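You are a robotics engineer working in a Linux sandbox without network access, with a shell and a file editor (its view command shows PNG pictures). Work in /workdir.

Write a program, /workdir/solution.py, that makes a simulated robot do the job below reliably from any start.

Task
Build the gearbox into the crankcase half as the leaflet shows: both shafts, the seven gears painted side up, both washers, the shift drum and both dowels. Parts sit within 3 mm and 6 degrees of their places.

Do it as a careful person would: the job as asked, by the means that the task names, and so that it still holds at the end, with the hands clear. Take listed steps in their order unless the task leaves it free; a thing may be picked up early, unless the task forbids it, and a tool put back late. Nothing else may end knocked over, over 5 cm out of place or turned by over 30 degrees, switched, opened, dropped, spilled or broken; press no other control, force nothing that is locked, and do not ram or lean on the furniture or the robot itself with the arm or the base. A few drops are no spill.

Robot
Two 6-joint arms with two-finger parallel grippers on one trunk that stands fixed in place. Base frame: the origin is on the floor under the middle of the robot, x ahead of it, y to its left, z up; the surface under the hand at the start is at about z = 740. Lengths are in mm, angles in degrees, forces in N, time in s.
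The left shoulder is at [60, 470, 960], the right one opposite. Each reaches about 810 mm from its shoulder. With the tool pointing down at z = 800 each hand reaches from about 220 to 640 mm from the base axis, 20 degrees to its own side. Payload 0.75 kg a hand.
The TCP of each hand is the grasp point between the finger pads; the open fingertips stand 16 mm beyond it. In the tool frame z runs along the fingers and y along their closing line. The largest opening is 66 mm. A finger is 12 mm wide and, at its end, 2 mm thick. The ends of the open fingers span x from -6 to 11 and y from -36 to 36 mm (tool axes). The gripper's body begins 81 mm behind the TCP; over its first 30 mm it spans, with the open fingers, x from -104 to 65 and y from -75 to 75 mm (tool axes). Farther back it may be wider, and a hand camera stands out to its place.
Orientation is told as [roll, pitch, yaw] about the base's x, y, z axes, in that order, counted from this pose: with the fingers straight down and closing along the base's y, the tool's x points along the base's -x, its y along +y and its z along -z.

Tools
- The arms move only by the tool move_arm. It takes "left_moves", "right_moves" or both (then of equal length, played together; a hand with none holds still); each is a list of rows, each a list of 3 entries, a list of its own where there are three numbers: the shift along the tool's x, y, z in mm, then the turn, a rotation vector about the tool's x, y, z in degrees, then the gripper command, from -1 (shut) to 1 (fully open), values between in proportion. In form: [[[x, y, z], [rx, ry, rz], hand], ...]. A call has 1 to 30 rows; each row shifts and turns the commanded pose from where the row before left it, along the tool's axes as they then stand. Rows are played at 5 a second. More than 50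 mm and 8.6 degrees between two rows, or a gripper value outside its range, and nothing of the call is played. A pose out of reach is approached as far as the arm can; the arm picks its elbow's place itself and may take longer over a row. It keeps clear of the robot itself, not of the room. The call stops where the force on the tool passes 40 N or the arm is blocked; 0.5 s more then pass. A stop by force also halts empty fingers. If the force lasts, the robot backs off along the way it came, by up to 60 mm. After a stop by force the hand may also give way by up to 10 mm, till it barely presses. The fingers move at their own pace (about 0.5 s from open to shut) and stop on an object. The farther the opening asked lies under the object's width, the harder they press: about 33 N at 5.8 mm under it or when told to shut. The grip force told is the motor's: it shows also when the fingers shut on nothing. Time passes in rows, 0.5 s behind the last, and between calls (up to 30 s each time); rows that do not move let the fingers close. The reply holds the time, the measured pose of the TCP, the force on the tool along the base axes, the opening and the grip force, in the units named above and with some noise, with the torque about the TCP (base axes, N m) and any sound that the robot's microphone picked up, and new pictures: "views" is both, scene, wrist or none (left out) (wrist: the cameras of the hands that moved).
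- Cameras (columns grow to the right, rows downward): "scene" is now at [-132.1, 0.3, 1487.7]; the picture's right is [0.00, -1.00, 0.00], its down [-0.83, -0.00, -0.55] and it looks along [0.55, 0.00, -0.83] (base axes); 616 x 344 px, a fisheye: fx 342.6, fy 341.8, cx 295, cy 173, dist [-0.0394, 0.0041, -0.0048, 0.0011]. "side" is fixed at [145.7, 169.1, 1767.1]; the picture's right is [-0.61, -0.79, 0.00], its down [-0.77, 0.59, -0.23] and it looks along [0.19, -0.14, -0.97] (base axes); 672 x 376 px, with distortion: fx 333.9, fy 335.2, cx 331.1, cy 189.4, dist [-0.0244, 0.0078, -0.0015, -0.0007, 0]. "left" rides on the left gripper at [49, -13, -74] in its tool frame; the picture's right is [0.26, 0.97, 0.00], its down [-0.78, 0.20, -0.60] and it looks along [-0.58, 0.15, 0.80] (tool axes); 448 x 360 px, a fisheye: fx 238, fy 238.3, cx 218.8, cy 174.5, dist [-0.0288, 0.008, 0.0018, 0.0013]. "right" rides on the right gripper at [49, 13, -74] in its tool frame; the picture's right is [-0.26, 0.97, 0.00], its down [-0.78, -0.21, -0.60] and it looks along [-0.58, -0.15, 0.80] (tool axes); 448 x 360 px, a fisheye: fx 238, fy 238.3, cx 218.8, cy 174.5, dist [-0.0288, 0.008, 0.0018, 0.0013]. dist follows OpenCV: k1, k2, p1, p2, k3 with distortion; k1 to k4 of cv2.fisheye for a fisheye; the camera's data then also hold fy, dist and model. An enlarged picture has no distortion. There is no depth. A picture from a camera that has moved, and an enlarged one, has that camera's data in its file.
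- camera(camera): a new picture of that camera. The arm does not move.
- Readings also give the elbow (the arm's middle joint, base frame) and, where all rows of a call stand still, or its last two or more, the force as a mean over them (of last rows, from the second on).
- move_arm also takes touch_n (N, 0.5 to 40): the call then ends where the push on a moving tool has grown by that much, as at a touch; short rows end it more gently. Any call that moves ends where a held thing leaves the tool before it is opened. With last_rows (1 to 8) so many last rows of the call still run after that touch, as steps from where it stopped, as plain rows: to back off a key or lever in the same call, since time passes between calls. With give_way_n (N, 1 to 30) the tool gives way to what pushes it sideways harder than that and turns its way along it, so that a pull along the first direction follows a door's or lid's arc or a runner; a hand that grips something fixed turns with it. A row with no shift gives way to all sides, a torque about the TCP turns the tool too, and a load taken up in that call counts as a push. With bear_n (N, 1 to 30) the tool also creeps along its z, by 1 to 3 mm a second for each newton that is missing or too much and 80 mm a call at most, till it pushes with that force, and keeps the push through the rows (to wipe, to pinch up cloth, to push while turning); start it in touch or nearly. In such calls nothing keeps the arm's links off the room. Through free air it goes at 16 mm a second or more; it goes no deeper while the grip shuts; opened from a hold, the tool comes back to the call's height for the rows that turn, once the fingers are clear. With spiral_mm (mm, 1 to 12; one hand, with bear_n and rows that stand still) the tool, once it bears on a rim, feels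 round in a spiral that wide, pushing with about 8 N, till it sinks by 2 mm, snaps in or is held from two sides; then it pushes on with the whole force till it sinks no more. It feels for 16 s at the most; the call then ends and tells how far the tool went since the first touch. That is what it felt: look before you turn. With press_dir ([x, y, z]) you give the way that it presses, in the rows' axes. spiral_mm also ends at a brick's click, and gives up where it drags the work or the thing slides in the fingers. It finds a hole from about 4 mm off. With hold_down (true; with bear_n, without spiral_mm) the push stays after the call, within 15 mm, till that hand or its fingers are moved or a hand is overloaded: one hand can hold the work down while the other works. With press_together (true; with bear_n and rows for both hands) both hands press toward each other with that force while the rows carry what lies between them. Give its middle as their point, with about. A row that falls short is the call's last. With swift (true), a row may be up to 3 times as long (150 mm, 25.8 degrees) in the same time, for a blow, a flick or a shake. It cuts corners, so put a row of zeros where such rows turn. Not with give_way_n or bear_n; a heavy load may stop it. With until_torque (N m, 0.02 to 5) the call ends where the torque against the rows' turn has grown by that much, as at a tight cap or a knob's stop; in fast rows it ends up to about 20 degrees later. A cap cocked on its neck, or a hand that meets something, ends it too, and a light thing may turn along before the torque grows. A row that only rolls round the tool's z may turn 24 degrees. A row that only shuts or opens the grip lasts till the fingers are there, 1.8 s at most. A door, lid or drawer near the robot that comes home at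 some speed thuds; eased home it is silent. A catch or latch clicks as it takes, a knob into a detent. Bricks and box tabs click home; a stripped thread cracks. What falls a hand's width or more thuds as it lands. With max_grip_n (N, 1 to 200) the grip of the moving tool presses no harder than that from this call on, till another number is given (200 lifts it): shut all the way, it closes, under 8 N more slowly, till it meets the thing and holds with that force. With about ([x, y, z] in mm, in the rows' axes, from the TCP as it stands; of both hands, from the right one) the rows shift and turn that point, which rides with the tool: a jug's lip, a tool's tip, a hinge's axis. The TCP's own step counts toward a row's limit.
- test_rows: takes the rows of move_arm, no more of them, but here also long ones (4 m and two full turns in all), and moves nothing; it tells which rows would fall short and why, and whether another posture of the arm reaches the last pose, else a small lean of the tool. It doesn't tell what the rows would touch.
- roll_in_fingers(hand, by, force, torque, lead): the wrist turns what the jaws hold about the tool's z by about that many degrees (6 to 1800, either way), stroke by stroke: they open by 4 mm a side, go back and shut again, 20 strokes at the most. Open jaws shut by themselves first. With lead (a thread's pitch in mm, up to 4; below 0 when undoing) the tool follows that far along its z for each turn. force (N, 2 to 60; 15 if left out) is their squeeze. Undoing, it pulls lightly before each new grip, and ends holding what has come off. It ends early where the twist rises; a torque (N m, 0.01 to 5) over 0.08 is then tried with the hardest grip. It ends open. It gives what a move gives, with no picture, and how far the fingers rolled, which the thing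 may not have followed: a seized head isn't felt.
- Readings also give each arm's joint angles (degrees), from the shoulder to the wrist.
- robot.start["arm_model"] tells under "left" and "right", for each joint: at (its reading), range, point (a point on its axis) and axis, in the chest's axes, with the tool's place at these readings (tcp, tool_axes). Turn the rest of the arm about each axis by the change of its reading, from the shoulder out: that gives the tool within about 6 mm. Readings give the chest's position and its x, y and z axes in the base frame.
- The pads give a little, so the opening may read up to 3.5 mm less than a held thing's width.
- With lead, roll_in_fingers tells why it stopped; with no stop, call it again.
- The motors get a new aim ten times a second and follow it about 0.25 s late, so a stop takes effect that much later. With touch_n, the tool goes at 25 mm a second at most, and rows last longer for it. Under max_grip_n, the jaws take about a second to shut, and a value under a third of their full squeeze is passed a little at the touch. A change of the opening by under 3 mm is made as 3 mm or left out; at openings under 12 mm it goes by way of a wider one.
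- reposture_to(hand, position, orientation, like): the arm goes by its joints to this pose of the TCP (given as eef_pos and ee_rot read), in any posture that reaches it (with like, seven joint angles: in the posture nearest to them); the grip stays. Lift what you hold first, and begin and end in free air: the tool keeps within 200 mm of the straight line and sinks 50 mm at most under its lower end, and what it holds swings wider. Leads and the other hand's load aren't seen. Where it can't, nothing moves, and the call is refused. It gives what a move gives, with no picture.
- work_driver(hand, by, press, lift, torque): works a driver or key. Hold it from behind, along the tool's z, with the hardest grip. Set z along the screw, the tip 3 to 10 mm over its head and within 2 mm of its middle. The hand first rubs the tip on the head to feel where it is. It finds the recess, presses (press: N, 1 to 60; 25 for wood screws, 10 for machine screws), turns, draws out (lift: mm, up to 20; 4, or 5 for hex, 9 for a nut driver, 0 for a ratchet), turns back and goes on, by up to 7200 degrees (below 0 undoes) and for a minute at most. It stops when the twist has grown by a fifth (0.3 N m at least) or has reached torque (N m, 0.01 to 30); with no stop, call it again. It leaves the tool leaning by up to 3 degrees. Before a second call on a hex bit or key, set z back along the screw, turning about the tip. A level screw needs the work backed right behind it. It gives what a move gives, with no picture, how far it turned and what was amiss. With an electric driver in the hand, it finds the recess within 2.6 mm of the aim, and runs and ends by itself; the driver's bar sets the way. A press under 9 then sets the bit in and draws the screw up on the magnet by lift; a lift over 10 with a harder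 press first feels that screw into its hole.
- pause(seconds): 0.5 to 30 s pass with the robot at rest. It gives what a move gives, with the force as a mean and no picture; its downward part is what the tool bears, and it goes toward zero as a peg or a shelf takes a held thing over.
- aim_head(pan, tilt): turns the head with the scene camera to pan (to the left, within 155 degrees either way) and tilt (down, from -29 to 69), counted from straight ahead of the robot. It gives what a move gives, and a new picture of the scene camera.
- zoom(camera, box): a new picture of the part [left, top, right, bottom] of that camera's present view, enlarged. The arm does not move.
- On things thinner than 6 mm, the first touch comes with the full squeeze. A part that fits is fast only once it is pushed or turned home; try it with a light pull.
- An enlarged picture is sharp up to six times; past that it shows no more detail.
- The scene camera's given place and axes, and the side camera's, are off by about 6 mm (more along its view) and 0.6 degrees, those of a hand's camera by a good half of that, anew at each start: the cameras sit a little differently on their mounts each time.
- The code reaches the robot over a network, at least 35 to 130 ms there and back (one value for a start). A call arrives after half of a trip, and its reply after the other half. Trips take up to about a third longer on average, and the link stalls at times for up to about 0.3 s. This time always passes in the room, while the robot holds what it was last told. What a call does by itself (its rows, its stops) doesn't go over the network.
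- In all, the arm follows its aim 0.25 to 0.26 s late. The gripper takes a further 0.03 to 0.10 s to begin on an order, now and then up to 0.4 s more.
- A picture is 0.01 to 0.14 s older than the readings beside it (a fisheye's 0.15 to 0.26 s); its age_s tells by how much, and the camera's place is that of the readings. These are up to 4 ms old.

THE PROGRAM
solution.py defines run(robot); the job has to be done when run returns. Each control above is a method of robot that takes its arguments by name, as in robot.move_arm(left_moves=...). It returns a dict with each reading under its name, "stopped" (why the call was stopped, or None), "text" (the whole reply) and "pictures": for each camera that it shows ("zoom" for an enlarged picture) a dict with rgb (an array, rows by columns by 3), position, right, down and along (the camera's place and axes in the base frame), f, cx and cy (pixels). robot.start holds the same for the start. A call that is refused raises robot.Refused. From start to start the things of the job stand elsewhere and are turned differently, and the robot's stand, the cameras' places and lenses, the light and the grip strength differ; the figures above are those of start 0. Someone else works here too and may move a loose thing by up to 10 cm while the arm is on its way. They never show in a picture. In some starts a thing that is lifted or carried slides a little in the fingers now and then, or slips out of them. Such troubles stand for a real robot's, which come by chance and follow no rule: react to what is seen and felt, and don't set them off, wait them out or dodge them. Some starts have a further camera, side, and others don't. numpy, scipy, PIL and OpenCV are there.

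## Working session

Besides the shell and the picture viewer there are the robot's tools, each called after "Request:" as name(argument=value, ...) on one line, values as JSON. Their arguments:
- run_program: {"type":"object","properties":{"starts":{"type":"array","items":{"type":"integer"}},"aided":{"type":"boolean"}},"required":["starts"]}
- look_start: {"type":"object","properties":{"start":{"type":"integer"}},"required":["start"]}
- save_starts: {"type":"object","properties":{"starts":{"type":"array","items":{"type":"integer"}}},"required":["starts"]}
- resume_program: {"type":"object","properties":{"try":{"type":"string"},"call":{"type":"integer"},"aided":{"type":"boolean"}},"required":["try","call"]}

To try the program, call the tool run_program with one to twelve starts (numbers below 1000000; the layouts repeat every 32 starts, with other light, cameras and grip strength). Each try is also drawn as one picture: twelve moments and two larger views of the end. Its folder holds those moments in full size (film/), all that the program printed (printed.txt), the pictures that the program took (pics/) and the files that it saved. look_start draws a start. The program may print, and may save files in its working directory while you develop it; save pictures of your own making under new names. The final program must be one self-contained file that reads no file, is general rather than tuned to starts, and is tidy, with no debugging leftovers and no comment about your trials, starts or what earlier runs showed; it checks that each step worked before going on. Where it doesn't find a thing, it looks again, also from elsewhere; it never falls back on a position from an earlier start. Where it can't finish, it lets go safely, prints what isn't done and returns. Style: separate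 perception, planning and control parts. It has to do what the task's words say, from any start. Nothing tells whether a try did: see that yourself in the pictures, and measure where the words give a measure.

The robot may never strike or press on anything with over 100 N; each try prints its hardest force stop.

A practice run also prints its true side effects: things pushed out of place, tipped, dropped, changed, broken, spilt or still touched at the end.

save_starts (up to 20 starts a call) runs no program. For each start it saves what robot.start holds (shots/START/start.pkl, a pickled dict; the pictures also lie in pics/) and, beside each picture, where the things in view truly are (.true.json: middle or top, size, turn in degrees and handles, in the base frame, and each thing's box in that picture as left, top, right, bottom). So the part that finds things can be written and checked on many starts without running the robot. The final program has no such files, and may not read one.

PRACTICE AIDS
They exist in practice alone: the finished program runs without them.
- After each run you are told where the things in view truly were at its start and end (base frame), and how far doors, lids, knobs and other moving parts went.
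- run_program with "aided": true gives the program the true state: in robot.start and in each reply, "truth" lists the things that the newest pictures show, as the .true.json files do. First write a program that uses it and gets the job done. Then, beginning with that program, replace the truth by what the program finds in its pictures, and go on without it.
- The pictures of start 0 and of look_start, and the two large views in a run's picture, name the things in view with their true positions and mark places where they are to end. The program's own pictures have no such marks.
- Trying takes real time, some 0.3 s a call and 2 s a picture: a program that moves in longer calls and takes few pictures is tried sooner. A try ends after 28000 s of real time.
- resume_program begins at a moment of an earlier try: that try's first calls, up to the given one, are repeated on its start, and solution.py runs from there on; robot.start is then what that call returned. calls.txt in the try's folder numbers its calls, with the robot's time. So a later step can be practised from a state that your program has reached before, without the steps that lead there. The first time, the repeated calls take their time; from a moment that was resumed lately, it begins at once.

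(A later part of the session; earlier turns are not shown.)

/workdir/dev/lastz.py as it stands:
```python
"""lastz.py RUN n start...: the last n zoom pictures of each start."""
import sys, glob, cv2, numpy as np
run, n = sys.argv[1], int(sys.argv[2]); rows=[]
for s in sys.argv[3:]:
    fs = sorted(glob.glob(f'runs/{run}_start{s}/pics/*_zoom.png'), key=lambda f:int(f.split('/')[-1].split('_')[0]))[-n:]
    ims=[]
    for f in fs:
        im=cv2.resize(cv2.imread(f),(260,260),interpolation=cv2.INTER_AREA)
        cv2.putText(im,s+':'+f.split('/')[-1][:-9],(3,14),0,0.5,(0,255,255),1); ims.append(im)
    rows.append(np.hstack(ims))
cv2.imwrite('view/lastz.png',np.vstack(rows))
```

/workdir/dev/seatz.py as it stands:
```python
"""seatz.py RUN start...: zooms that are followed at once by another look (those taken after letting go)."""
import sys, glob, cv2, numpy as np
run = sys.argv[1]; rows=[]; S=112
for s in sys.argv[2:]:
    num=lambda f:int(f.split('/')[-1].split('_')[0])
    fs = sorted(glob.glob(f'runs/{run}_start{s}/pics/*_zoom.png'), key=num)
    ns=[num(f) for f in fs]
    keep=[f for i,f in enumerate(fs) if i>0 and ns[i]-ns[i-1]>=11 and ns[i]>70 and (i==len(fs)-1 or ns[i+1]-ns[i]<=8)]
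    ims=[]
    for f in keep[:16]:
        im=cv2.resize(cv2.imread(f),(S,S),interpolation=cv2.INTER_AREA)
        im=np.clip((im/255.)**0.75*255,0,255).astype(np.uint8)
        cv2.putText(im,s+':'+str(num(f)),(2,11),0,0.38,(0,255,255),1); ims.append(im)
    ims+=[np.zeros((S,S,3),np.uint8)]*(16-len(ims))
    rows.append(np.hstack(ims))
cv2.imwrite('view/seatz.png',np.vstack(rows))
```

View /workdir/view/seatz.png

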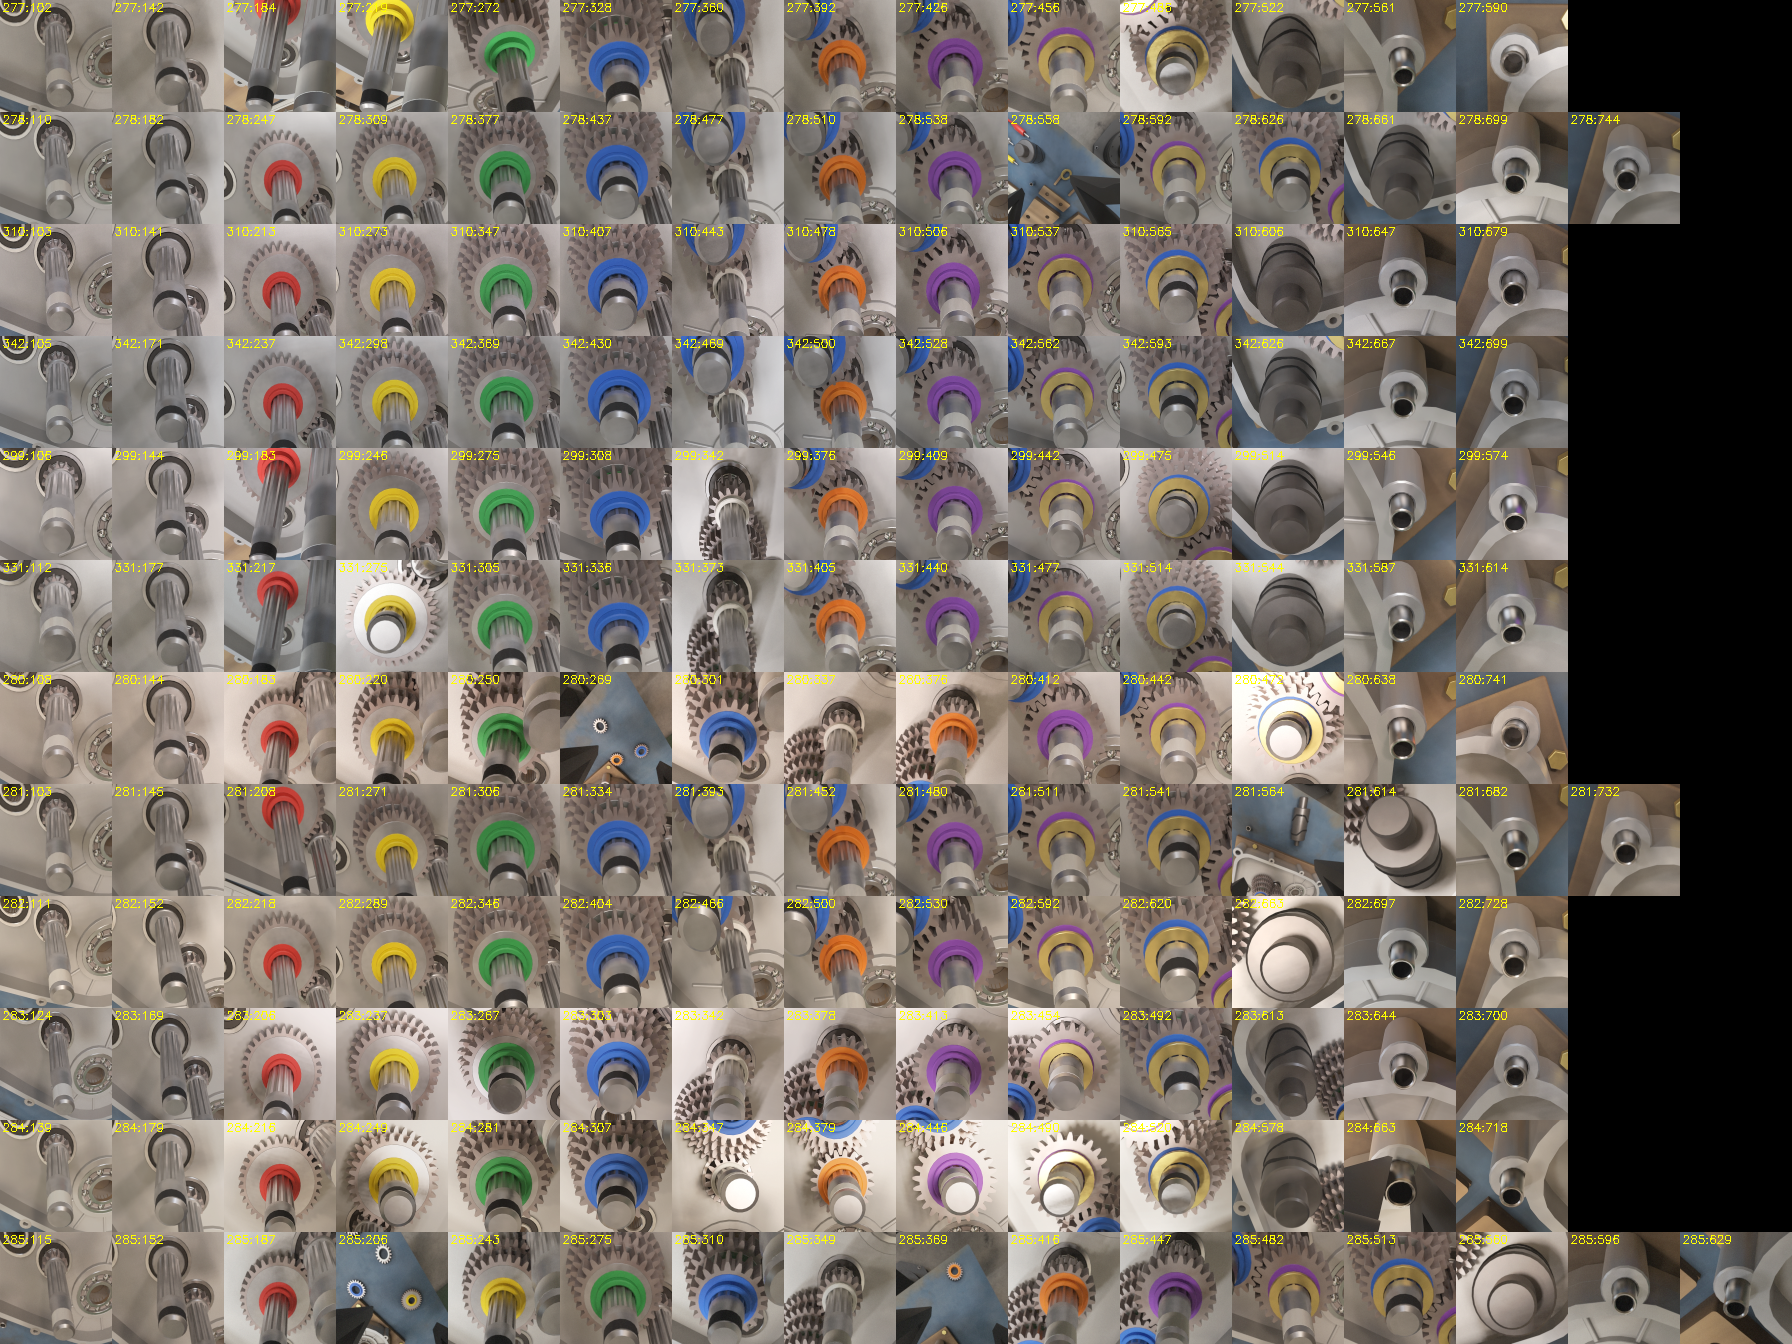

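Request:
run_program(starts=[286,287,288,289,290,291,292,293,294,295,296,297])

```text
start 286: the program ran to its end; ended at 864 s after 561 calls; force stops 0; side effects: none; picture: runs/040_start286/film.png
truly, at the start (base frame, mm): main shaft middle [550.0, -255.0, 803.0], turned 90.0 degrees; countershaft middle [500.0, -305.0, 795.0], turned 90.0 degrees; red marked gear middle [574.0, 117.0, 748.0], turned 95.0 degrees; yellow marked gear middle [311.0, 153.0, 748.0], turned 77.0 degrees; green marked gear middle [314.0, 52.0, 748.0], turned 160.0 degrees; blue marked gear middle [472.0, 190.0, 748.0], turned -94.0 degrees; white marked gear middle [378.0, 117.0, 748.0], turned 78.0 degrees; orange marked gear middle [297.0, -103.0, 748.0], turned -139.0 degrees; purple marked gear middle [300.0, -25.0, 748.0], turned -35.0 degrees; thrust washer middle [312.0, -174.0, 741.0], turned 99.0 degrees; case dowel middle [333.0, -391.0, 750.0], turned -25.0 degrees; thrust washer middle [304.0, -327.0, 741.0], turned 59.0 degrees; case dowel middle [353.0, -24.0, 750.0], turned -91.0 degrees; shift drum middle [280.0, -232.0, 785.0], turned 21.0 degrees; yellow bullet plug middle [374.0, -436.0, 746.0], turned 0.0 degrees; red bullet plug middle [302.0, -436.0, 746.0], turned 0.0 degrees
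truly, at the end (base frame, mm): main shaft middle [465.0, -66.0, 825.0], turned 109.0 degrees; countershaft middle [465.0, -105.0, 817.0], turned 155.0 degrees; red marked gear middle [465.0, -105.0, 792.0], turned 95.0 degrees; yellow marked gear middle [465.0, -105.0, 807.0], turned 52.0 degrees; green marked gear middle [465.0, -105.0, 823.0], turned -180.0 degrees; blue marked gear middle [465.0, -104.0, 838.0], turned -34.0 degrees; white marked gear middle [465.0, -66.0, 807.0], turned 138.0 degrees; orange marked gear middle [465.0, -66.0, 823.0], turned -119.0 degrees; purple marked gear middle [465.0, -66.0, 838.0], turned -6.0 degrees; thrust washer middle [465.0, -105.0, 846.0], turned -109.0 degrees; case dowel middle [397.0, -177.0, 804.0], turned -65.0 degrees; thrust washer middle [464.0, -66.0, 846.0], turned 79.0 degrees; case dowel middle [404.0, 38.0, 804.0], turned -131.0 degrees; shift drum middle [503.0, -144.0, 813.0], turned -38.0 degrees; white bullet plug middle [338.0, -466.0, 746.0], turned 0.0 degrees; red bullet plug middle [302.0, -436.0, 746.0], turned 0.0 degrees
The gearbox is built.

start 287: the program ran to its end; ended at 998 s after 601 calls; force stops 0; side effects: none; picture: runs/040_start287/film.png
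truly, at the start (base frame, mm): main shaft middle [550.0, -155.0, 803.0], turned 90.0 degrees; countershaft middle [500.0, -205.0, 795.0], turned 90.0 degrees; red marked gear middle [522.0, 312.0, 748.0], turned -152.0 degrees; yellow marked gear middle [430.0, 299.0, 748.0], turned 175.0 degrees; green marked gear middle [314.0, 83.0, 748.0], turned 76.0 degrees; blue marked gear middle [319.0, 277.0, 748.0], turned -166.0 degrees; white marked gear middle [363.0, -20.0, 748.0], turned 44.0 degrees; orange marked gear middle [298.0, -65.0, 748.0], turned -16.0 degrees; purple marked gear middle [586.0, 183.0, 748.0], turned 90.0 degrees; thrust washer middle [325.0, -129.0, 741.0], turned 92.0 degrees; case dowel middle [456.0, -120.0, 750.0], turned 75.0 degrees; thrust washer middle [308.0, -202.0, 745.0], turned 86.0 degrees; case dowel middle [300.0, -258.0, 750.0], turned 8.0 degrees; shift drum middle [368.0, -269.0, 785.0], turned 23.0 degrees; red bullet plug middle [302.0, -336.0, 746.0], turned 0.0 degrees; yellow bullet plug middle [374.0, -336.0, 746.0], turned 0.0 degrees
truly, at the end (base frame, mm): main shaft middle [465.0, 34.0, 825.0], turned 176.0 degrees; countershaft middle [465.0, -5.0, 817.0], turned 128.0 degrees; red marked gear middle [465.0, -5.0, 792.0], turned 172.0 degrees; yellow marked gear middle [465.0, -5.0, 807.0], turned -55.0 degrees; green marked gear middle [465.0, -5.0, 823.0], turned 81.0 degrees; blue marked gear middle [465.0, -5.0, 838.0], turned -33.0 degrees; white marked gear middle [465.0, 34.0, 807.0], turned -24.0 degrees; orange marked gear middle [465.0, 34.0, 822.0], turned -25.0 degrees; purple marked gear middle [465.0, 34.0, 837.0], turned 17.0 degrees; thrust washer middle [465.0, -4.0, 846.0], turned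 51.0 degrees; case dowel middle [397.0, -77.0, 804.0], turned 40.0 degrees; thrust washer middle [466.0, 34.0, 846.0], turned -24.0 degrees; case dowel middle [404.0, 138.0, 804.0], turned -91.0 degrees; shift drum middle [503.0, -44.0, 813.0], turned -58.0 degrees; white bullet plug middle [338.0, -366.0, 746.0], turned 0.0 degrees; red bullet plug middle [302.0, -336.0, 746.0], turned 0.0 degrees
red gear: it left the fingers
red gear: it left the fingers
countershaft's washer: stopped in row 6 (right hand): the held thing left the tool; the commanded pose is now the measured one
The gearbox is built.

start 288: the program ran to its end; ended at 796 s after 512 calls; force stops 0; side effects: none; picture: runs/040_start288/film.png
truly, at the start (base frame, mm): main shaft middle [500.0, -205.0, 803.0], turned 90.0 degrees; countershaft middle [450.0, -255.0, 795.0], turned 90.0 degrees; red marked gear middle [456.0, 224.0, 748.0], turned 156.0 degrees; yellow marked gear middle [637.0, 203.0, 748.0], turned -73.0 degrees; green marked gear middle [419.0, 149.0, 748.0], turned -180.0 degrees; blue marked gear middle [269.0, -80.0, 748.0], turned -63.0 degrees; white marked gear middle [239.0, 162.0, 748.0], turned 0.0 degrees; orange marked gear middle [247.0, 27.0, 748.0], turned -61.0 degrees; purple marked gear middle [302.0, 195.0, 748.0], turned 158.0 degrees; thrust washer middle [282.0, -200.0, 748.0], turned 90.0 degrees; case dowel middle [282.0, -336.0, 750.0], turned 117.0 degrees; thrust washer middle [264.0, -293.0, 741.0], turned 56.0 degrees; case dowel middle [366.0, -306.0, 750.0], turned 103.0 degrees; shift drum middle [232.0, -195.0, 785.0], turned 158.0 degrees; gearbox leaflet middle [689.0, -88.0, 873.0], turned -97.0 degrees;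 red bullet plug middle [252.0, -386.0, 746.0], turned 0.0 degrees
truly, at the end (base frame, mm): main shaft middle [415.0, -16.0, 825.0], turned 108.0 degrees; countershaft middle [415.0, -55.0, 817.0], turned 156.0 degrees; red marked gear middle [415.0, -55.0, 792.0], turned 149.0 degrees; yellow marked gear middle [415.0, -55.0, 807.0], turned -119.0 degrees; green marked gear middle [415.0, -55.0, 823.0], turned -176.0 degrees; blue marked gear middle [415.0, -55.0, 838.0], turned 2.0 degrees; white marked gear middle [415.0, -16.0, 807.0], turned 99.0 degrees; orange marked gear middle [415.0, -16.0, 823.0], turned -107.0 degrees; purple marked gear middle [415.0, -16.0, 838.0], turned 93.0 degrees; thrust washer middle [415.0, -55.0, 846.0], turned 170.0 degrees; case dowel middle [347.0, -127.0, 804.0], turned 115.0 degrees; shift drum middle [453.0, -94.0, 813.0], turned 132.0 degrees; white bullet plug middle [288.0, -416.0, 746.0], turned 0.0 degrees; green bullet plug middle [360.0, -436.0, 746.0], turned 0.0 degrees; red bullet plug middle [252.0, -386.0, 746.0], turned 0.0 degrees; yellow bullet plug middle [324.0, -386.0, 746.0], turned 0.0 degrees
The gearbox is built.

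start 289: the program ran to its end; ended at 911 s after 558 calls; force stops 0; side effects: none; picture: runs/040_start289/film.png
truly, at the start (base frame, mm): main shaft middle [550.0, -255.0, 803.0], turned 90.0 degrees; countershaft middle [500.0, -305.0, 795.0], turned 90.0 degrees; red marked gear middle [462.0, 121.0, 748.0], turned -79.0 degrees; yellow marked gear middle [328.0, 109.0, 748.0], turned -32.0 degrees; green marked gear middle [370.0, 182.0, 748.0], turned 90.0 degrees; blue marked gear middle [309.0, 191.0, 748.0], turned -179.0 degrees; white marked gear middle [289.0, -84.0, 748.0], turned -163.0 degrees; orange marked gear middle [323.0, -148.0, 748.0], turned -132.0 degrees; purple marked gear middle [354.0, -46.0, 748.0], turned 154.0 degrees; thrust washer middle [330.0, -205.0, 741.0], turned 86.0 degrees; case dowel middle [400.0, -379.0, 750.0], turned -113.0 degrees; thrust washer middle [294.0, -334.0, 741.0], turned 77.0 degrees; case dowel middle [283.0, 27.0, 750.0], turned 176.0 degrees; shift drum middle [605.0, -339.0, 785.0], turned -180.0 degrees; yellow bullet plug middle [374.0, -436.0, 746.0], turned 0.0 degrees; red bullet plug middle [302.0, -436.0, 746.0], turned 0.0 degrees
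truly, at the end (base frame, mm): main shaft middle [465.0, -66.0, 825.0], turned 109.0 degrees; countershaft middle [465.0, -105.0, 817.0], turned 150.0 degrees; red marked gear middle [465.0, -105.0, 792.0], turned -25.0 degrees; yellow marked gear middle [465.0, -104.0, 808.0], turned -42.0 degrees; green marked gear middle [465.0, -104.0, 823.0], turned -166.0 degrees; blue marked gear middle [465.0, -105.0, 838.0], turned -84.0 degrees; white marked gear middle [465.0, -66.0, 807.0], turned -162.0 degrees; orange marked gear middle [465.0, -66.0, 823.0], turned -82.0 degrees; purple marked gear middle [465.0, -66.0, 838.0], turned -130.0 degrees; thrust washer middle [465.0, -66.0, 846.0], turned 94.0 degrees; case dowel middle [397.0, -177.0, 804.0], turned -89.0 degrees; thrust washer middle [465.0, -104.0, 846.0], turned 102.0 degrees; case dowel middle [404.0, 38.0, 804.0], turned 172.0 degrees; shift drum middle [503.0, -144.0, 813.0], turned 175.0 degrees; white bullet plug middle [338.0, -466.0, 746.0], turned 0.0 degrees; red bullet plug middle [302.0, -436.0, 746.0], turned 0.0 degrees
white gear: it left the fingers
The gearbox is built.

start 290: the program ran to its end; ended at 802 s after 548 calls; force stops 0; side effects: none; picture: runs/040_start290/film.png
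truly, at the start (base frame, mm): main shaft middle [550.0, -155.0, 803.0], turned 90.0 degrees; countershaft middle [500.0, -205.0, 795.0], turned 90.0 degrees; red marked gear middle [567.0, 216.0, 748.0], turned 86.0 degrees; yellow marked gear middle [578.0, 309.0, 748.0], turned 65.0 degrees; green marked gear middle [357.0, 263.0, 748.0], turned 44.0 degrees; blue marked gear middle [431.0, 237.0, 748.0], turned 56.0 degrees; white marked gear middle [286.0, -42.0, 748.0], turned 120.0 degrees; orange marked gear middle [327.0, 113.0, 748.0], turned 90.0 degrees; purple marked gear middle [350.0, 48.0, 748.0], turned 14.0 degrees; thrust washer middle [310.0, -124.0, 741.0], turned 84.0 degrees; case dowel middle [293.0, -86.0, 750.0], turned -128.0 degrees; thrust washer middle [337.0, -196.0, 748.0], turned 87.0 degrees; case dowel middle [329.0, -254.0, 750.0], turned 175.0 degrees; shift drum middle [271.0, -283.0, 785.0], turned -89.0 degrees; yellow bullet plug middle [374.0, -336.0, 746.0], turned 0.0 degrees; red bullet plug middle [302.0, -336.0, 746.0], turned 0.0 degrees
truly, at the end (base frame, mm): main shaft middle [465.0, 34.0, 825.0], turned 170.0 degrees; countershaft middle [465.0, -5.0, 817.0], turned 128.0 degrees; red marked gear middle [465.0, -5.0, 792.0], turned 80.0 degrees; yellow marked gear middle [465.0, -5.0, 808.0], turned 14.0 degrees; green marked gear middle [465.0, -5.0, 823.0], turned 163.0 degrees; blue marked gear middle [465.0, -5.0, 838.0], turned -23.0 degrees; white marked gear middle [465.0, 34.0, 807.0], turned 120.0 degrees; orange marked gear middle [465.0, 34.0, 823.0], turned 60.0 degrees; purple marked gear middle [465.0, 34.0, 838.0], turned -46.0 degrees; thrust washer middle [465.0, -5.0, 846.0], turned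 53.0 degrees; case dowel middle [404.0, 138.0, 804.0], turned -116.0 degrees; thrust washer middle [465.0, 34.0, 846.0], turned 52.0 degrees; case dowel middle [397.0, -77.0, 804.0], turned -171.0 degrees; shift drum middle [503.0, -44.0, 813.0], turned 163.0 degrees; white bullet plug middle [338.0, -366.0, 746.0], turned 0.0 degrees; red bullet plug middle [302.0, -336.0, 746.0], turned 0.0 degrees
The gearbox is built.

start 291: the program ran to its end; ended at 869 s after 587 calls; force stops 1, the hardest at 40 N; side effects: none; picture: runs/040_start291/film.png
truly, at the start (base frame, mm): main shaft middle [550.0, -55.0, 803.0], turned 90.0 degrees; countershaft middle [500.0, -105.0, 795.0], turned 90.0 degrees; red marked gear middle [502.0, 333.0, 748.0], turned 24.0 degrees; yellow marked gear middle [357.0, 316.0, 748.0], turned -147.0 degrees; green marked gear middle [297.0, 399.0, 748.0], turned -131.0 degrees; blue marked gear middle [428.0, 352.0, 748.0], turned 105.0 degrees; white marked gear middle [344.0, 15.0, 748.0], turned 175.0 degrees; orange marked gear middle [273.0, 303.0, 748.0], turned -88.0 degrees; purple marked gear middle [308.0, 241.0, 748.0], turned 16.0 degrees; thrust washer middle [335.0, -53.0, 748.0], turned 100.0 degrees; case dowel middle [271.0, -20.0, 750.0], turned 27.0 degrees; thrust washer middle [283.0, -99.0, 741.0], turned 96.0 degrees; shift drum middle [302.0, 113.0, 785.0], turned -6.0 degrees; yellow bullet plug middle [374.0, -236.0, 746.0], turned 0.0 degrees; red bullet plug middle [302.0, -236.0, 746.0], turned 0.0 degrees; white bullet plug middle [338.0, -266.0, 746.0], turned 0.0 degrees
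truly, at the end (base frame, mm): main shaft middle [465.0, 134.0, 825.0], turned -165.0 degrees; countershaft middle [465.0, 95.0, 817.0], turned 87.0 degrees; red marked gear middle [465.0, 95.0, 792.0], turned 166.0 degrees; yellow marked gear middle [465.0, 95.0, 807.0], turned -57.0 degrees; green marked gear middle [465.0, 95.0, 823.0], turned 159.0 degrees; blue marked gear middle [465.0, 95.0, 838.0], turned 50.0 degrees; white marked gear middle [465.0, 134.0, 807.0], turned 79.0 degrees; orange marked gear middle [465.0, 134.0, 823.0], turned -128.0 degrees; purple marked gear middle [465.0, 134.0, 838.0], turned -29.0 degrees; thrust washer middle [465.0, 133.0, 846.0], turned 101.0 degrees; thrust washer middle [465.0, 95.0, 846.0], turned 75.0 degrees; case dowel middle [397.0, 23.0, 804.0], turned 18.0 degrees; shift drum middle [503.0, 56.0, 813.0], turned 0.0 degrees; white bullet plug middle [338.0, -266.0, 746.0], turned 0.0 degrees; green bullet plug middle [410.0, -286.0, 746.0], turned 0.0 degrees; red bullet plug middle [302.0, -236.0, 746.0], turned 0.0 degrees
The gearbox is built.

start 292: the program ran to its end; ended at 994 s after 657 calls; force stops 0; side effects: none; picture: runs/040_start292/film.png
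truly, at the start (base frame, mm): main shaft middle [550.0, -255.0, 803.0], turned 90.0 degrees; countershaft middle [500.0, -305.0, 795.0], turned 90.0 degrees; red marked gear middle [540.0, 184.0, 748.0], turned 92.0 degrees; yellow marked gear middle [443.0, 181.0, 748.0], turned -5.0 degrees; green marked gear middle [453.0, 110.0, 748.0], turned -7.0 degrees; blue marked gear middle [372.0, 179.0, 748.0], turned 22.0 degrees; white marked gear middle [342.0, -27.0, 748.0], turned 21.0 degrees; orange marked gear middle [285.0, 190.0, 748.0], turned 95.0 degrees; purple marked gear middle [278.0, -4.0, 748.0], turned 115.0 degrees; thrust washer middle [321.0, -142.0, 741.0], turned 110.0 degrees; case dowel middle [398.0, 114.0, 750.0], turned 20.0 degrees; thrust washer middle [308.0, -342.0, 741.0], turned 100.0 degrees; case dowel middle [557.0, -338.0, 750.0], turned -97.0 degrees; shift drum middle [396.0, -245.0, 767.0], turned 0.0 degrees; yellow bullet plug middle [374.0, -436.0, 746.0], turned 0.0 degrees; red bullet plug middle [302.0, -436.0, 746.0], turned 0.0 degrees
truly, at the end (base frame, mm): main shaft middle [465.0, -66.0, 825.0], turned 105.0 degrees; countershaft middle [465.0, -105.0, 817.0], turned 156.0 degrees; red marked gear middle [465.0, -105.0, 792.0], turned 140.0 degrees; yellow marked gear middle [465.0, -105.0, 807.0], turned 5.0 degrees; green marked gear middle [465.0, -105.0, 823.0], turned 73.0 degrees; blue marked gear middle [465.0, -105.0, 838.0], turned 77.0 degrees; white marked gear middle [465.0, -66.0, 807.0], turned 93.0 degrees; orange marked gear middle [465.0, -66.0, 822.0], turned -87.0 degrees; purple marked gear middle [465.0, -66.0, 837.0], turned -179.0 degrees; thrust washer middle [465.0, -65.0, 846.0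], turned 129.0 degrees; case dowel middle [404.0, 38.0, 804.0], turned 15.0 degrees; thrust washer middle [466.0, -104.0, 846.0], turned 119.0 degrees; case dowel middle [397.0, -177.0, 804.0], turned 24.0 degrees; shift drum middle [503.0, -144.0, 813.0], turned 148.0 degrees; white bullet plug middle [338.0, -466.0, 746.0], turned 0.0 degrees; red bullet plug middle [302.0, -436.0, 746.0], turned 0.0 degrees
purple gear: it is not where it was seen
The gearbox is built.

start 293: the program ran to its end; ended at 970 s after 644 calls; force stops 0; side effects: none; picture: runs/040_start293/film.png
truly, at the start (base frame, mm): main shaft middle [550.0, -155.0, 803.0], turned 90.0 degrees; countershaft middle [500.0, -205.0, 795.0], turned 90.0 degrees; red marked gear middle [583.0, 231.0, 748.0], turned 89.0 degrees; yellow marked gear middle [395.0, 246.0, 748.0], turned 119.0 degrees; green marked gear middle [495.0, 239.0, 748.0], turned 138.0 degrees; blue marked gear middle [593.0, 98.0, 748.0], turned 97.0 degrees; white marked gear middle [318.0, -89.0, 748.0], turned -100.0 degrees; orange marked gear middle [310.0, 160.0, 748.0], turned -169.0 degrees; purple marked gear middle [307.0, -22.0, 748.0], turned -67.0 degrees; thrust washer middle [336.0, -149.0, 748.0], turned 88.0 degrees; case dowel middle [291.0, 46.0, 750.0], turned -68.0 degrees; thrust washer middle [314.0, -219.0, 741.0], turned 82.0 degrees; case dowel middle [295.0, 117.0, 750.0], turned -101.0 degrees; shift drum middle [367.0, -274.0, 785.0], turned 7.0 degrees; red bullet plug middle [302.0, -336.0, 746.0], turned 0.0 degrees; yellow bullet plug middle [374.0, -336.0, 746.0], turned 0.0 degrees
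truly, at the end (base frame, mm): main shaft middle [465.0, 34.0, 825.0], turned 168.0 degrees; countershaft middle [465.0, -5.0, 817.0], turned 128.0 degrees; red marked gear middle [465.0, -5.0, 792.0], turned 63.0 degrees; yellow marked gear middle [465.0, -5.0, 808.0], turned -127.0 degrees; green marked gear middle [465.0, -5.0, 823.0], turned 97.0 degrees; blue marked gear middle [465.0, -5.0, 838.0], turned 6.0 degrees; white marked gear middle [465.0, 34.0, 807.0], turned -121.0 degrees; orange marked gear middle [465.0, 34.0, 822.0], turned -171.0 degrees; purple marked gear middle [465.0, 34.0, 837.0], turned -83.0 degrees; thrust washer middle [465.0, 34.0, 846.0], turned 28.0 degrees; case dowel middle [404.0, 138.0, 804.0], turned -67.0 degrees; thrust washer middle [465.0, -5.0, 846.0], turned 49.0 degrees; case dowel middle [397.0, -77.0, 804.0], turned -117.0 degrees; shift drum middle [503.0, -44.0, 813.0], turned -87.0 degrees; white bullet plug middle [338.0, -366.0, 746.0], turned 0.0 degrees; red bullet plug middle [302.0, -336.0, 746.0], turned 0.0 degrees
The gearbox is built.

start 294: the program ran to its end; ended at 954 s after 589 calls; force stops 0; side effects: none; picture: runs/040_start294/film.png
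truly, at the start (base frame, mm): main shaft middle [550.0, -155.0, 803.0], turned 90.0 degrees; countershaft middle [500.0, -205.0, 795.0], turned 90.0 degrees; red marked gear middle [557.0, 301.0, 748.0], turned -3.0 degrees; yellow marked gear middle [460.0, 244.0, 748.0], turned 98.0 degrees; green marked gear middle [307.0, 59.0, 748.0], turned 114.0 degrees; blue marked gear middle [367.0, 266.0, 748.0], turned -88.0 degrees; white marked gear middle [525.0, 212.0, 748.0], turned 82.0 degrees; orange marked gear middle [314.0, 203.0, 748.0], turned 174.0 degrees; purple marked gear middle [335.0, -61.0, 748.0], turned 73.0 degrees; thrust washer middle [335.0, -133.0, 741.0], turned 82.0 degrees; case dowel middle [358.0, -263.0, 750.0], turned 154.0 degrees; thrust washer middle [288.0, -215.0, 741.0], turned 77.0 degrees; case dowel middle [288.0, 1.0, 750.0], turned -40.0 degrees; shift drum middle [285.0, -137.0, 785.0], turned 135.0 degrees; yellow bullet plug middle [374.0, -336.0, 746.0], turned 0.0 degrees; red bullet plug middle [302.0, -336.0, 746.0], turned 0.0 degrees
truly, at the end (base frame, mm): main shaft middle [465.0, 34.0, 825.0], turned 166.0 degrees; countershaft middle [465.0, -4.0, 817.0], turned 129.0 degrees; red marked gear middle [465.0, -5.0, 792.0], turned -47.0 degrees; yellow marked gear middle [465.0, -5.0, 807.0], turned 82.0 degrees; green marked gear middle [465.0, -5.0, 823.0], turned 118.0 degrees; blue marked gear middle [465.0, -5.0, 838.0], turned 32.0 degrees; white marked gear middle [465.0, 34.0, 807.0], turned 102.0 degrees; orange marked gear middle [464.0, 34.0, 822.0], turned 109.0 degrees; purple marked gear middle [465.0, 34.0, 838.0], turned 43.0 degrees; thrust washer middle [465.0, -4.0, 846.0], turned 43.0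 degrees; case dowel middle [397.0, -77.0, 804.0], turned -180.0 degrees; thrust washer middle [465.0, 34.0, 846.0], turned 97.0 degrees; case dowel middle [404.0, 138.0, 804.0], turned -50.0 degrees; shift drum middle [503.0, -44.0, 813.0], turned -164.0 degrees; white bullet plug middle [338.0, -366.0, 746.0], turned 0.0 degrees; red bullet plug middle [302.0, -336.0, 746.0], turned 0.0 degrees
main shaft's washer: it is not where it was seen
The gearbox is built.

start 295: the program ran to its end; ended at 1068 s after 620 calls; force stops 0; side effects: none; picture: runs/040_start295/film.png
truly, at the start (base frame, mm): main shaft middle [550.0, -155.0, 803.0], turned 90.0 degrees; countershaft middle [500.0, -205.0, 795.0], turned 90.0 degrees; red marked gear middle [574.0, 218.0, 748.0], turned 78.0 degrees; yellow marked gear middle [417.0, 268.0, 748.0], turned -125.0 degrees; green marked gear middle [299.0, 194.0, 748.0], turned 47.0 degrees; blue marked gear middle [332.0, 276.0, 748.0], turned 49.0 degrees; white marked gear middle [304.0, 129.0, 748.0], turned 94.0 degrees; orange marked gear middle [537.0, 314.0, 748.0], turned -60.0 degrees; purple marked gear middle [309.0, 67.0, 748.0], turned -23.0 degrees; thrust washer middle [305.0, -151.0, 745.0], turned 98.0 degrees; case dowel middle [291.0, -46.0, 750.0], turned -55.0 degrees; thrust washer middle [334.0, -219.0, 741.0], turned 66.0 degrees; case dowel middle [350.0, -51.0, 750.0], turned -86.0 degrees; shift drum middle [294.0, -91.0, 785.0], turned -78.0 degrees; red bullet plug middle [302.0, -336.0, 746.0], turned 0.0 degrees; yellow bullet plug middle [374.0, -336.0, 746.0], turned 0.0 degrees
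truly, at the end (base frame, mm): main shaft middle [465.0, 34.0, 825.0], turned 165.0 degrees; countershaft middle [465.0, -5.0, 817.0], turned 124.0 degrees; red marked gear middle [465.0, -5.0, 792.0], turned 88.0 degrees; yellow marked gear middle [465.0, -5.0, 808.0], turned 159.0 degrees; green marked gear middle [465.0, -5.0, 823.0], turned -144.0 degrees; blue marked gear middle [465.0, -5.0, 838.0], turned -177.0 degrees; white marked gear middle [465.0, 34.0, 807.0], turned 74.0 degrees; orange marked gear middle [465.0, 34.0, 823.0], turned -115.0 degrees; purple marked gear middle [465.0, 34.0, 838.0], turned -68.0 degrees; thrust washer middle [465.0, -4.0, 846.0], turned -105.0 degrees; case dowel middle [404.0, 138.0, 804.0], turned -60.0 degrees; thrust washer middle [465.0, 33.0, 846.0], turned 71.0 degrees; case dowel middle [397.0, -77.0, 804.0], turned 163.0 degrees; shift drum middle [503.0, -44.0, 813.0], turned -38.0 degrees; white bullet plug middle [338.0, -366.0, 746.0], turned 0.0 degrees; red bullet plug middle [302.0, -336.0, 746.0], turned 0.0 degrees
purple gear: it is not where it was seen
countershaft's washer: the fingers did not close on it
countershaft's washer: it is not where it was seen
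The gearbox is built.

start 296: the program ran to its end; ended at 953 s after 643 calls; force stops 0; side effects: none; picture: runs/040_start296/film.png
truly, at the start (base frame, mm): main shaft middle [600.0, -305.0, 803.0], turned 90.0 degrees; countershaft middle [550.0, -355.0, 795.0], turned 90.0 degrees; red marked gear middle [429.0, 126.0, 748.0], turned -73.0 degrees; yellow marked gear middle [619.0, 68.0, 748.0], turned -120.0 degrees; green marked gear middle [531.0, 112.0, 748.0], turned 106.0 degrees; blue marked gear middle [388.0, 27.0, 748.0], turned 83.0 degrees; white marked gear middle [324.0, 86.0, 748.0], turned -146.0 degrees; orange marked gear middle [389.0, -52.0, 748.0], turned 117.0 degrees; purple marked gear middle [344.0, 162.0, 748.0], turned 67.0 degrees; thrust washer middle [363.0, -283.0, 741.0], turned 98.0 degrees; case dowel middle [461.0, -357.0, 750.0], turned -148.0 degrees; thrust washer middle [374.0, -220.0, 741.0], turned 112.0 degrees; case dowel middle [362.0, -126.0, 750.0], turned 11.0 degrees; shift drum middle [374.0, -429.0, 785.0], turned -83.0 degrees; red bullet plug middle [352.0, -486.0, 746.0], turned 0.0 degrees; yellow bullet plug middle [424.0, -486.0, 746.0], turned 0.0 degrees
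truly, at the end (base frame, mm): main shaft middle [515.0, -116.0, 825.0], turned 110.0 degrees; countershaft middle [515.0, -154.0, 817.0], turned 159.0 degrees; red marked gear middle [515.0, -154.0, 792.0], turned -108.0 degrees; yellow marked gear middle [515.0, -154.0, 808.0], turned 138.0 degrees; green marked gear middle [515.0, -154.0, 823.0], turned 55.0 degrees; blue marked gear middle [515.0, -155.0, 838.0], turned 133.0 degrees; white marked gear middle [515.0, -116.0, 807.0], turned -124.0 degrees; orange marked gear middle [515.0, -116.0, 823.0], turned -180.0 degrees; purple marked gear middle [515.0, -116.0, 838.0], turned 132.0 degrees; thrust washer middle [515.0, -154.0, 846.0], turned 68.0 degrees; case dowel middle [447.0, -227.0, 804.0], turned -113.0 degrees; thrust washer middle [515.0, -116.0, 846.0], turned 122.0 degrees; case dowel middle [454.0, -12.0, 804.0], turned 11.0 degrees; shift drum middle [553.0, -194.0, 813.0], turned -77.0 degrees; red bullet plug middle [352.0, -486.0, 746.0], turned 0.0 degrees; white bullet plug middle [389.0, -516.0, 746.0], turned 0.0 degrees
The gearbox is built.

start 297: the program ran to its end; ended at 952 s after 650 calls; force stops 0; side effects: none; picture: runs/040_start297/film.png
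truly, at the start (base frame, mm): main shaft middle [550.0, -155.0, 803.0], turned 90.0 degrees; countershaft middle [500.0, -205.0, 795.0], turned 90.0 degrees; red marked gear middle [545.0, 228.0, 748.0], turned 86.0 degrees; yellow marked gear middle [422.0, 313.0, 748.0], turned 119.0 degrees; green marked gear middle [458.0, 210.0, 748.0], turned -144.0 degrees; blue marked gear middle [314.0, 159.0, 748.0], turned -17.0 degrees; white marked gear middle [299.0, -72.0, 748.0], turned -82.0 degrees; orange marked gear middle [328.0, 235.0, 748.0], turned -138.0 degrees; purple marked gear middle [321.0, 22.0, 748.0], turned -102.0 degrees; thrust washer middle [310.0, -133.0, 741.0], turned 93.0 degrees; case dowel middle [621.0, -220.0, 750.0], turned -173.0 degrees; thrust washer middle [310.0, -186.0, 745.0], turned 97.0 degrees; case dowel middle [586.0, -101.0, 750.0], turned 96.0 degrees; shift drum middle [390.0, -264.0, 785.0], turned -176.0 degrees; green bullet plug middle [410.0, -386.0, 746.0], turned 0.0 degrees; white bullet plug middle [338.0, -366.0, 746.0], turned 0.0 degrees
truly, at the end (base frame, mm): main shaft middle [465.0, 34.0, 825.0], turned 168.0 degrees; countershaft middle [465.0, -5.0, 817.0], turned 133.0 degrees; red marked gear middle [465.0, -5.0, 792.0], turned 76.0 degrees; yellow marked gear middle [465.0, -5.0, 807.0], turned -107.0 degrees; green marked gear middle [465.0, -5.0, 823.0], turned -146.0 degrees; blue marked gear middle [465.0, -5.0, 838.0], turned -87.0 degrees; white marked gear middle [465.0, 34.0, 807.0], turned -98.0 degrees; orange marked gear middle [465.0, 34.0, 823.0], turned 148.0 degrees; purple marked gear middle [465.0, 34.0, 838.0], turned -127.0 degrees; thrust washer middle [465.0, -5.0,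 846.0], turned 42.0 degrees; case dowel middle [404.0, 138.0, 804.0], turned -43.0 degrees; thrust washer middle [465.0, 35.0, 846.0], turned 60.0 degrees; case dowel middle [397.0, -77.0, 804.0], turned 87.0 degrees; shift drum middle [503.0, -44.0, 813.0], turned 85.0 degrees; white bullet plug middle [338.0, -366.0, 746.0], turned 0.0 degrees; red bullet plug middle [302.0, -336.0, 746.0], turned 0.0 degrees
The gearbox is built.
```

```bash
cd /workdir && python3 dev/seatz.py 040 286 287 288 289 290 291 292 293 294 295 296 297 && python3 dev/lastz.py 040 7 288 291 && ls runs/040_start288 runs/040_start288/film && grep -n -i -E "stop|force" runs/040_start291/calls.txt | head; cat runs/040_start291/printed.txt
```

```text
runs/040_start288:
calls.txt
film
film.png
pics
printed.txt
solution.py

runs/040_start288/film:
00_0s.png
01_48s.png
02_81s.png
03_127s.png
04_164s.png
05_206s.png
06_264s.png
07_326s.png
08_406s.png
09_538s.png
10_666s.png
11_796s.png
The gearbox is built.
```

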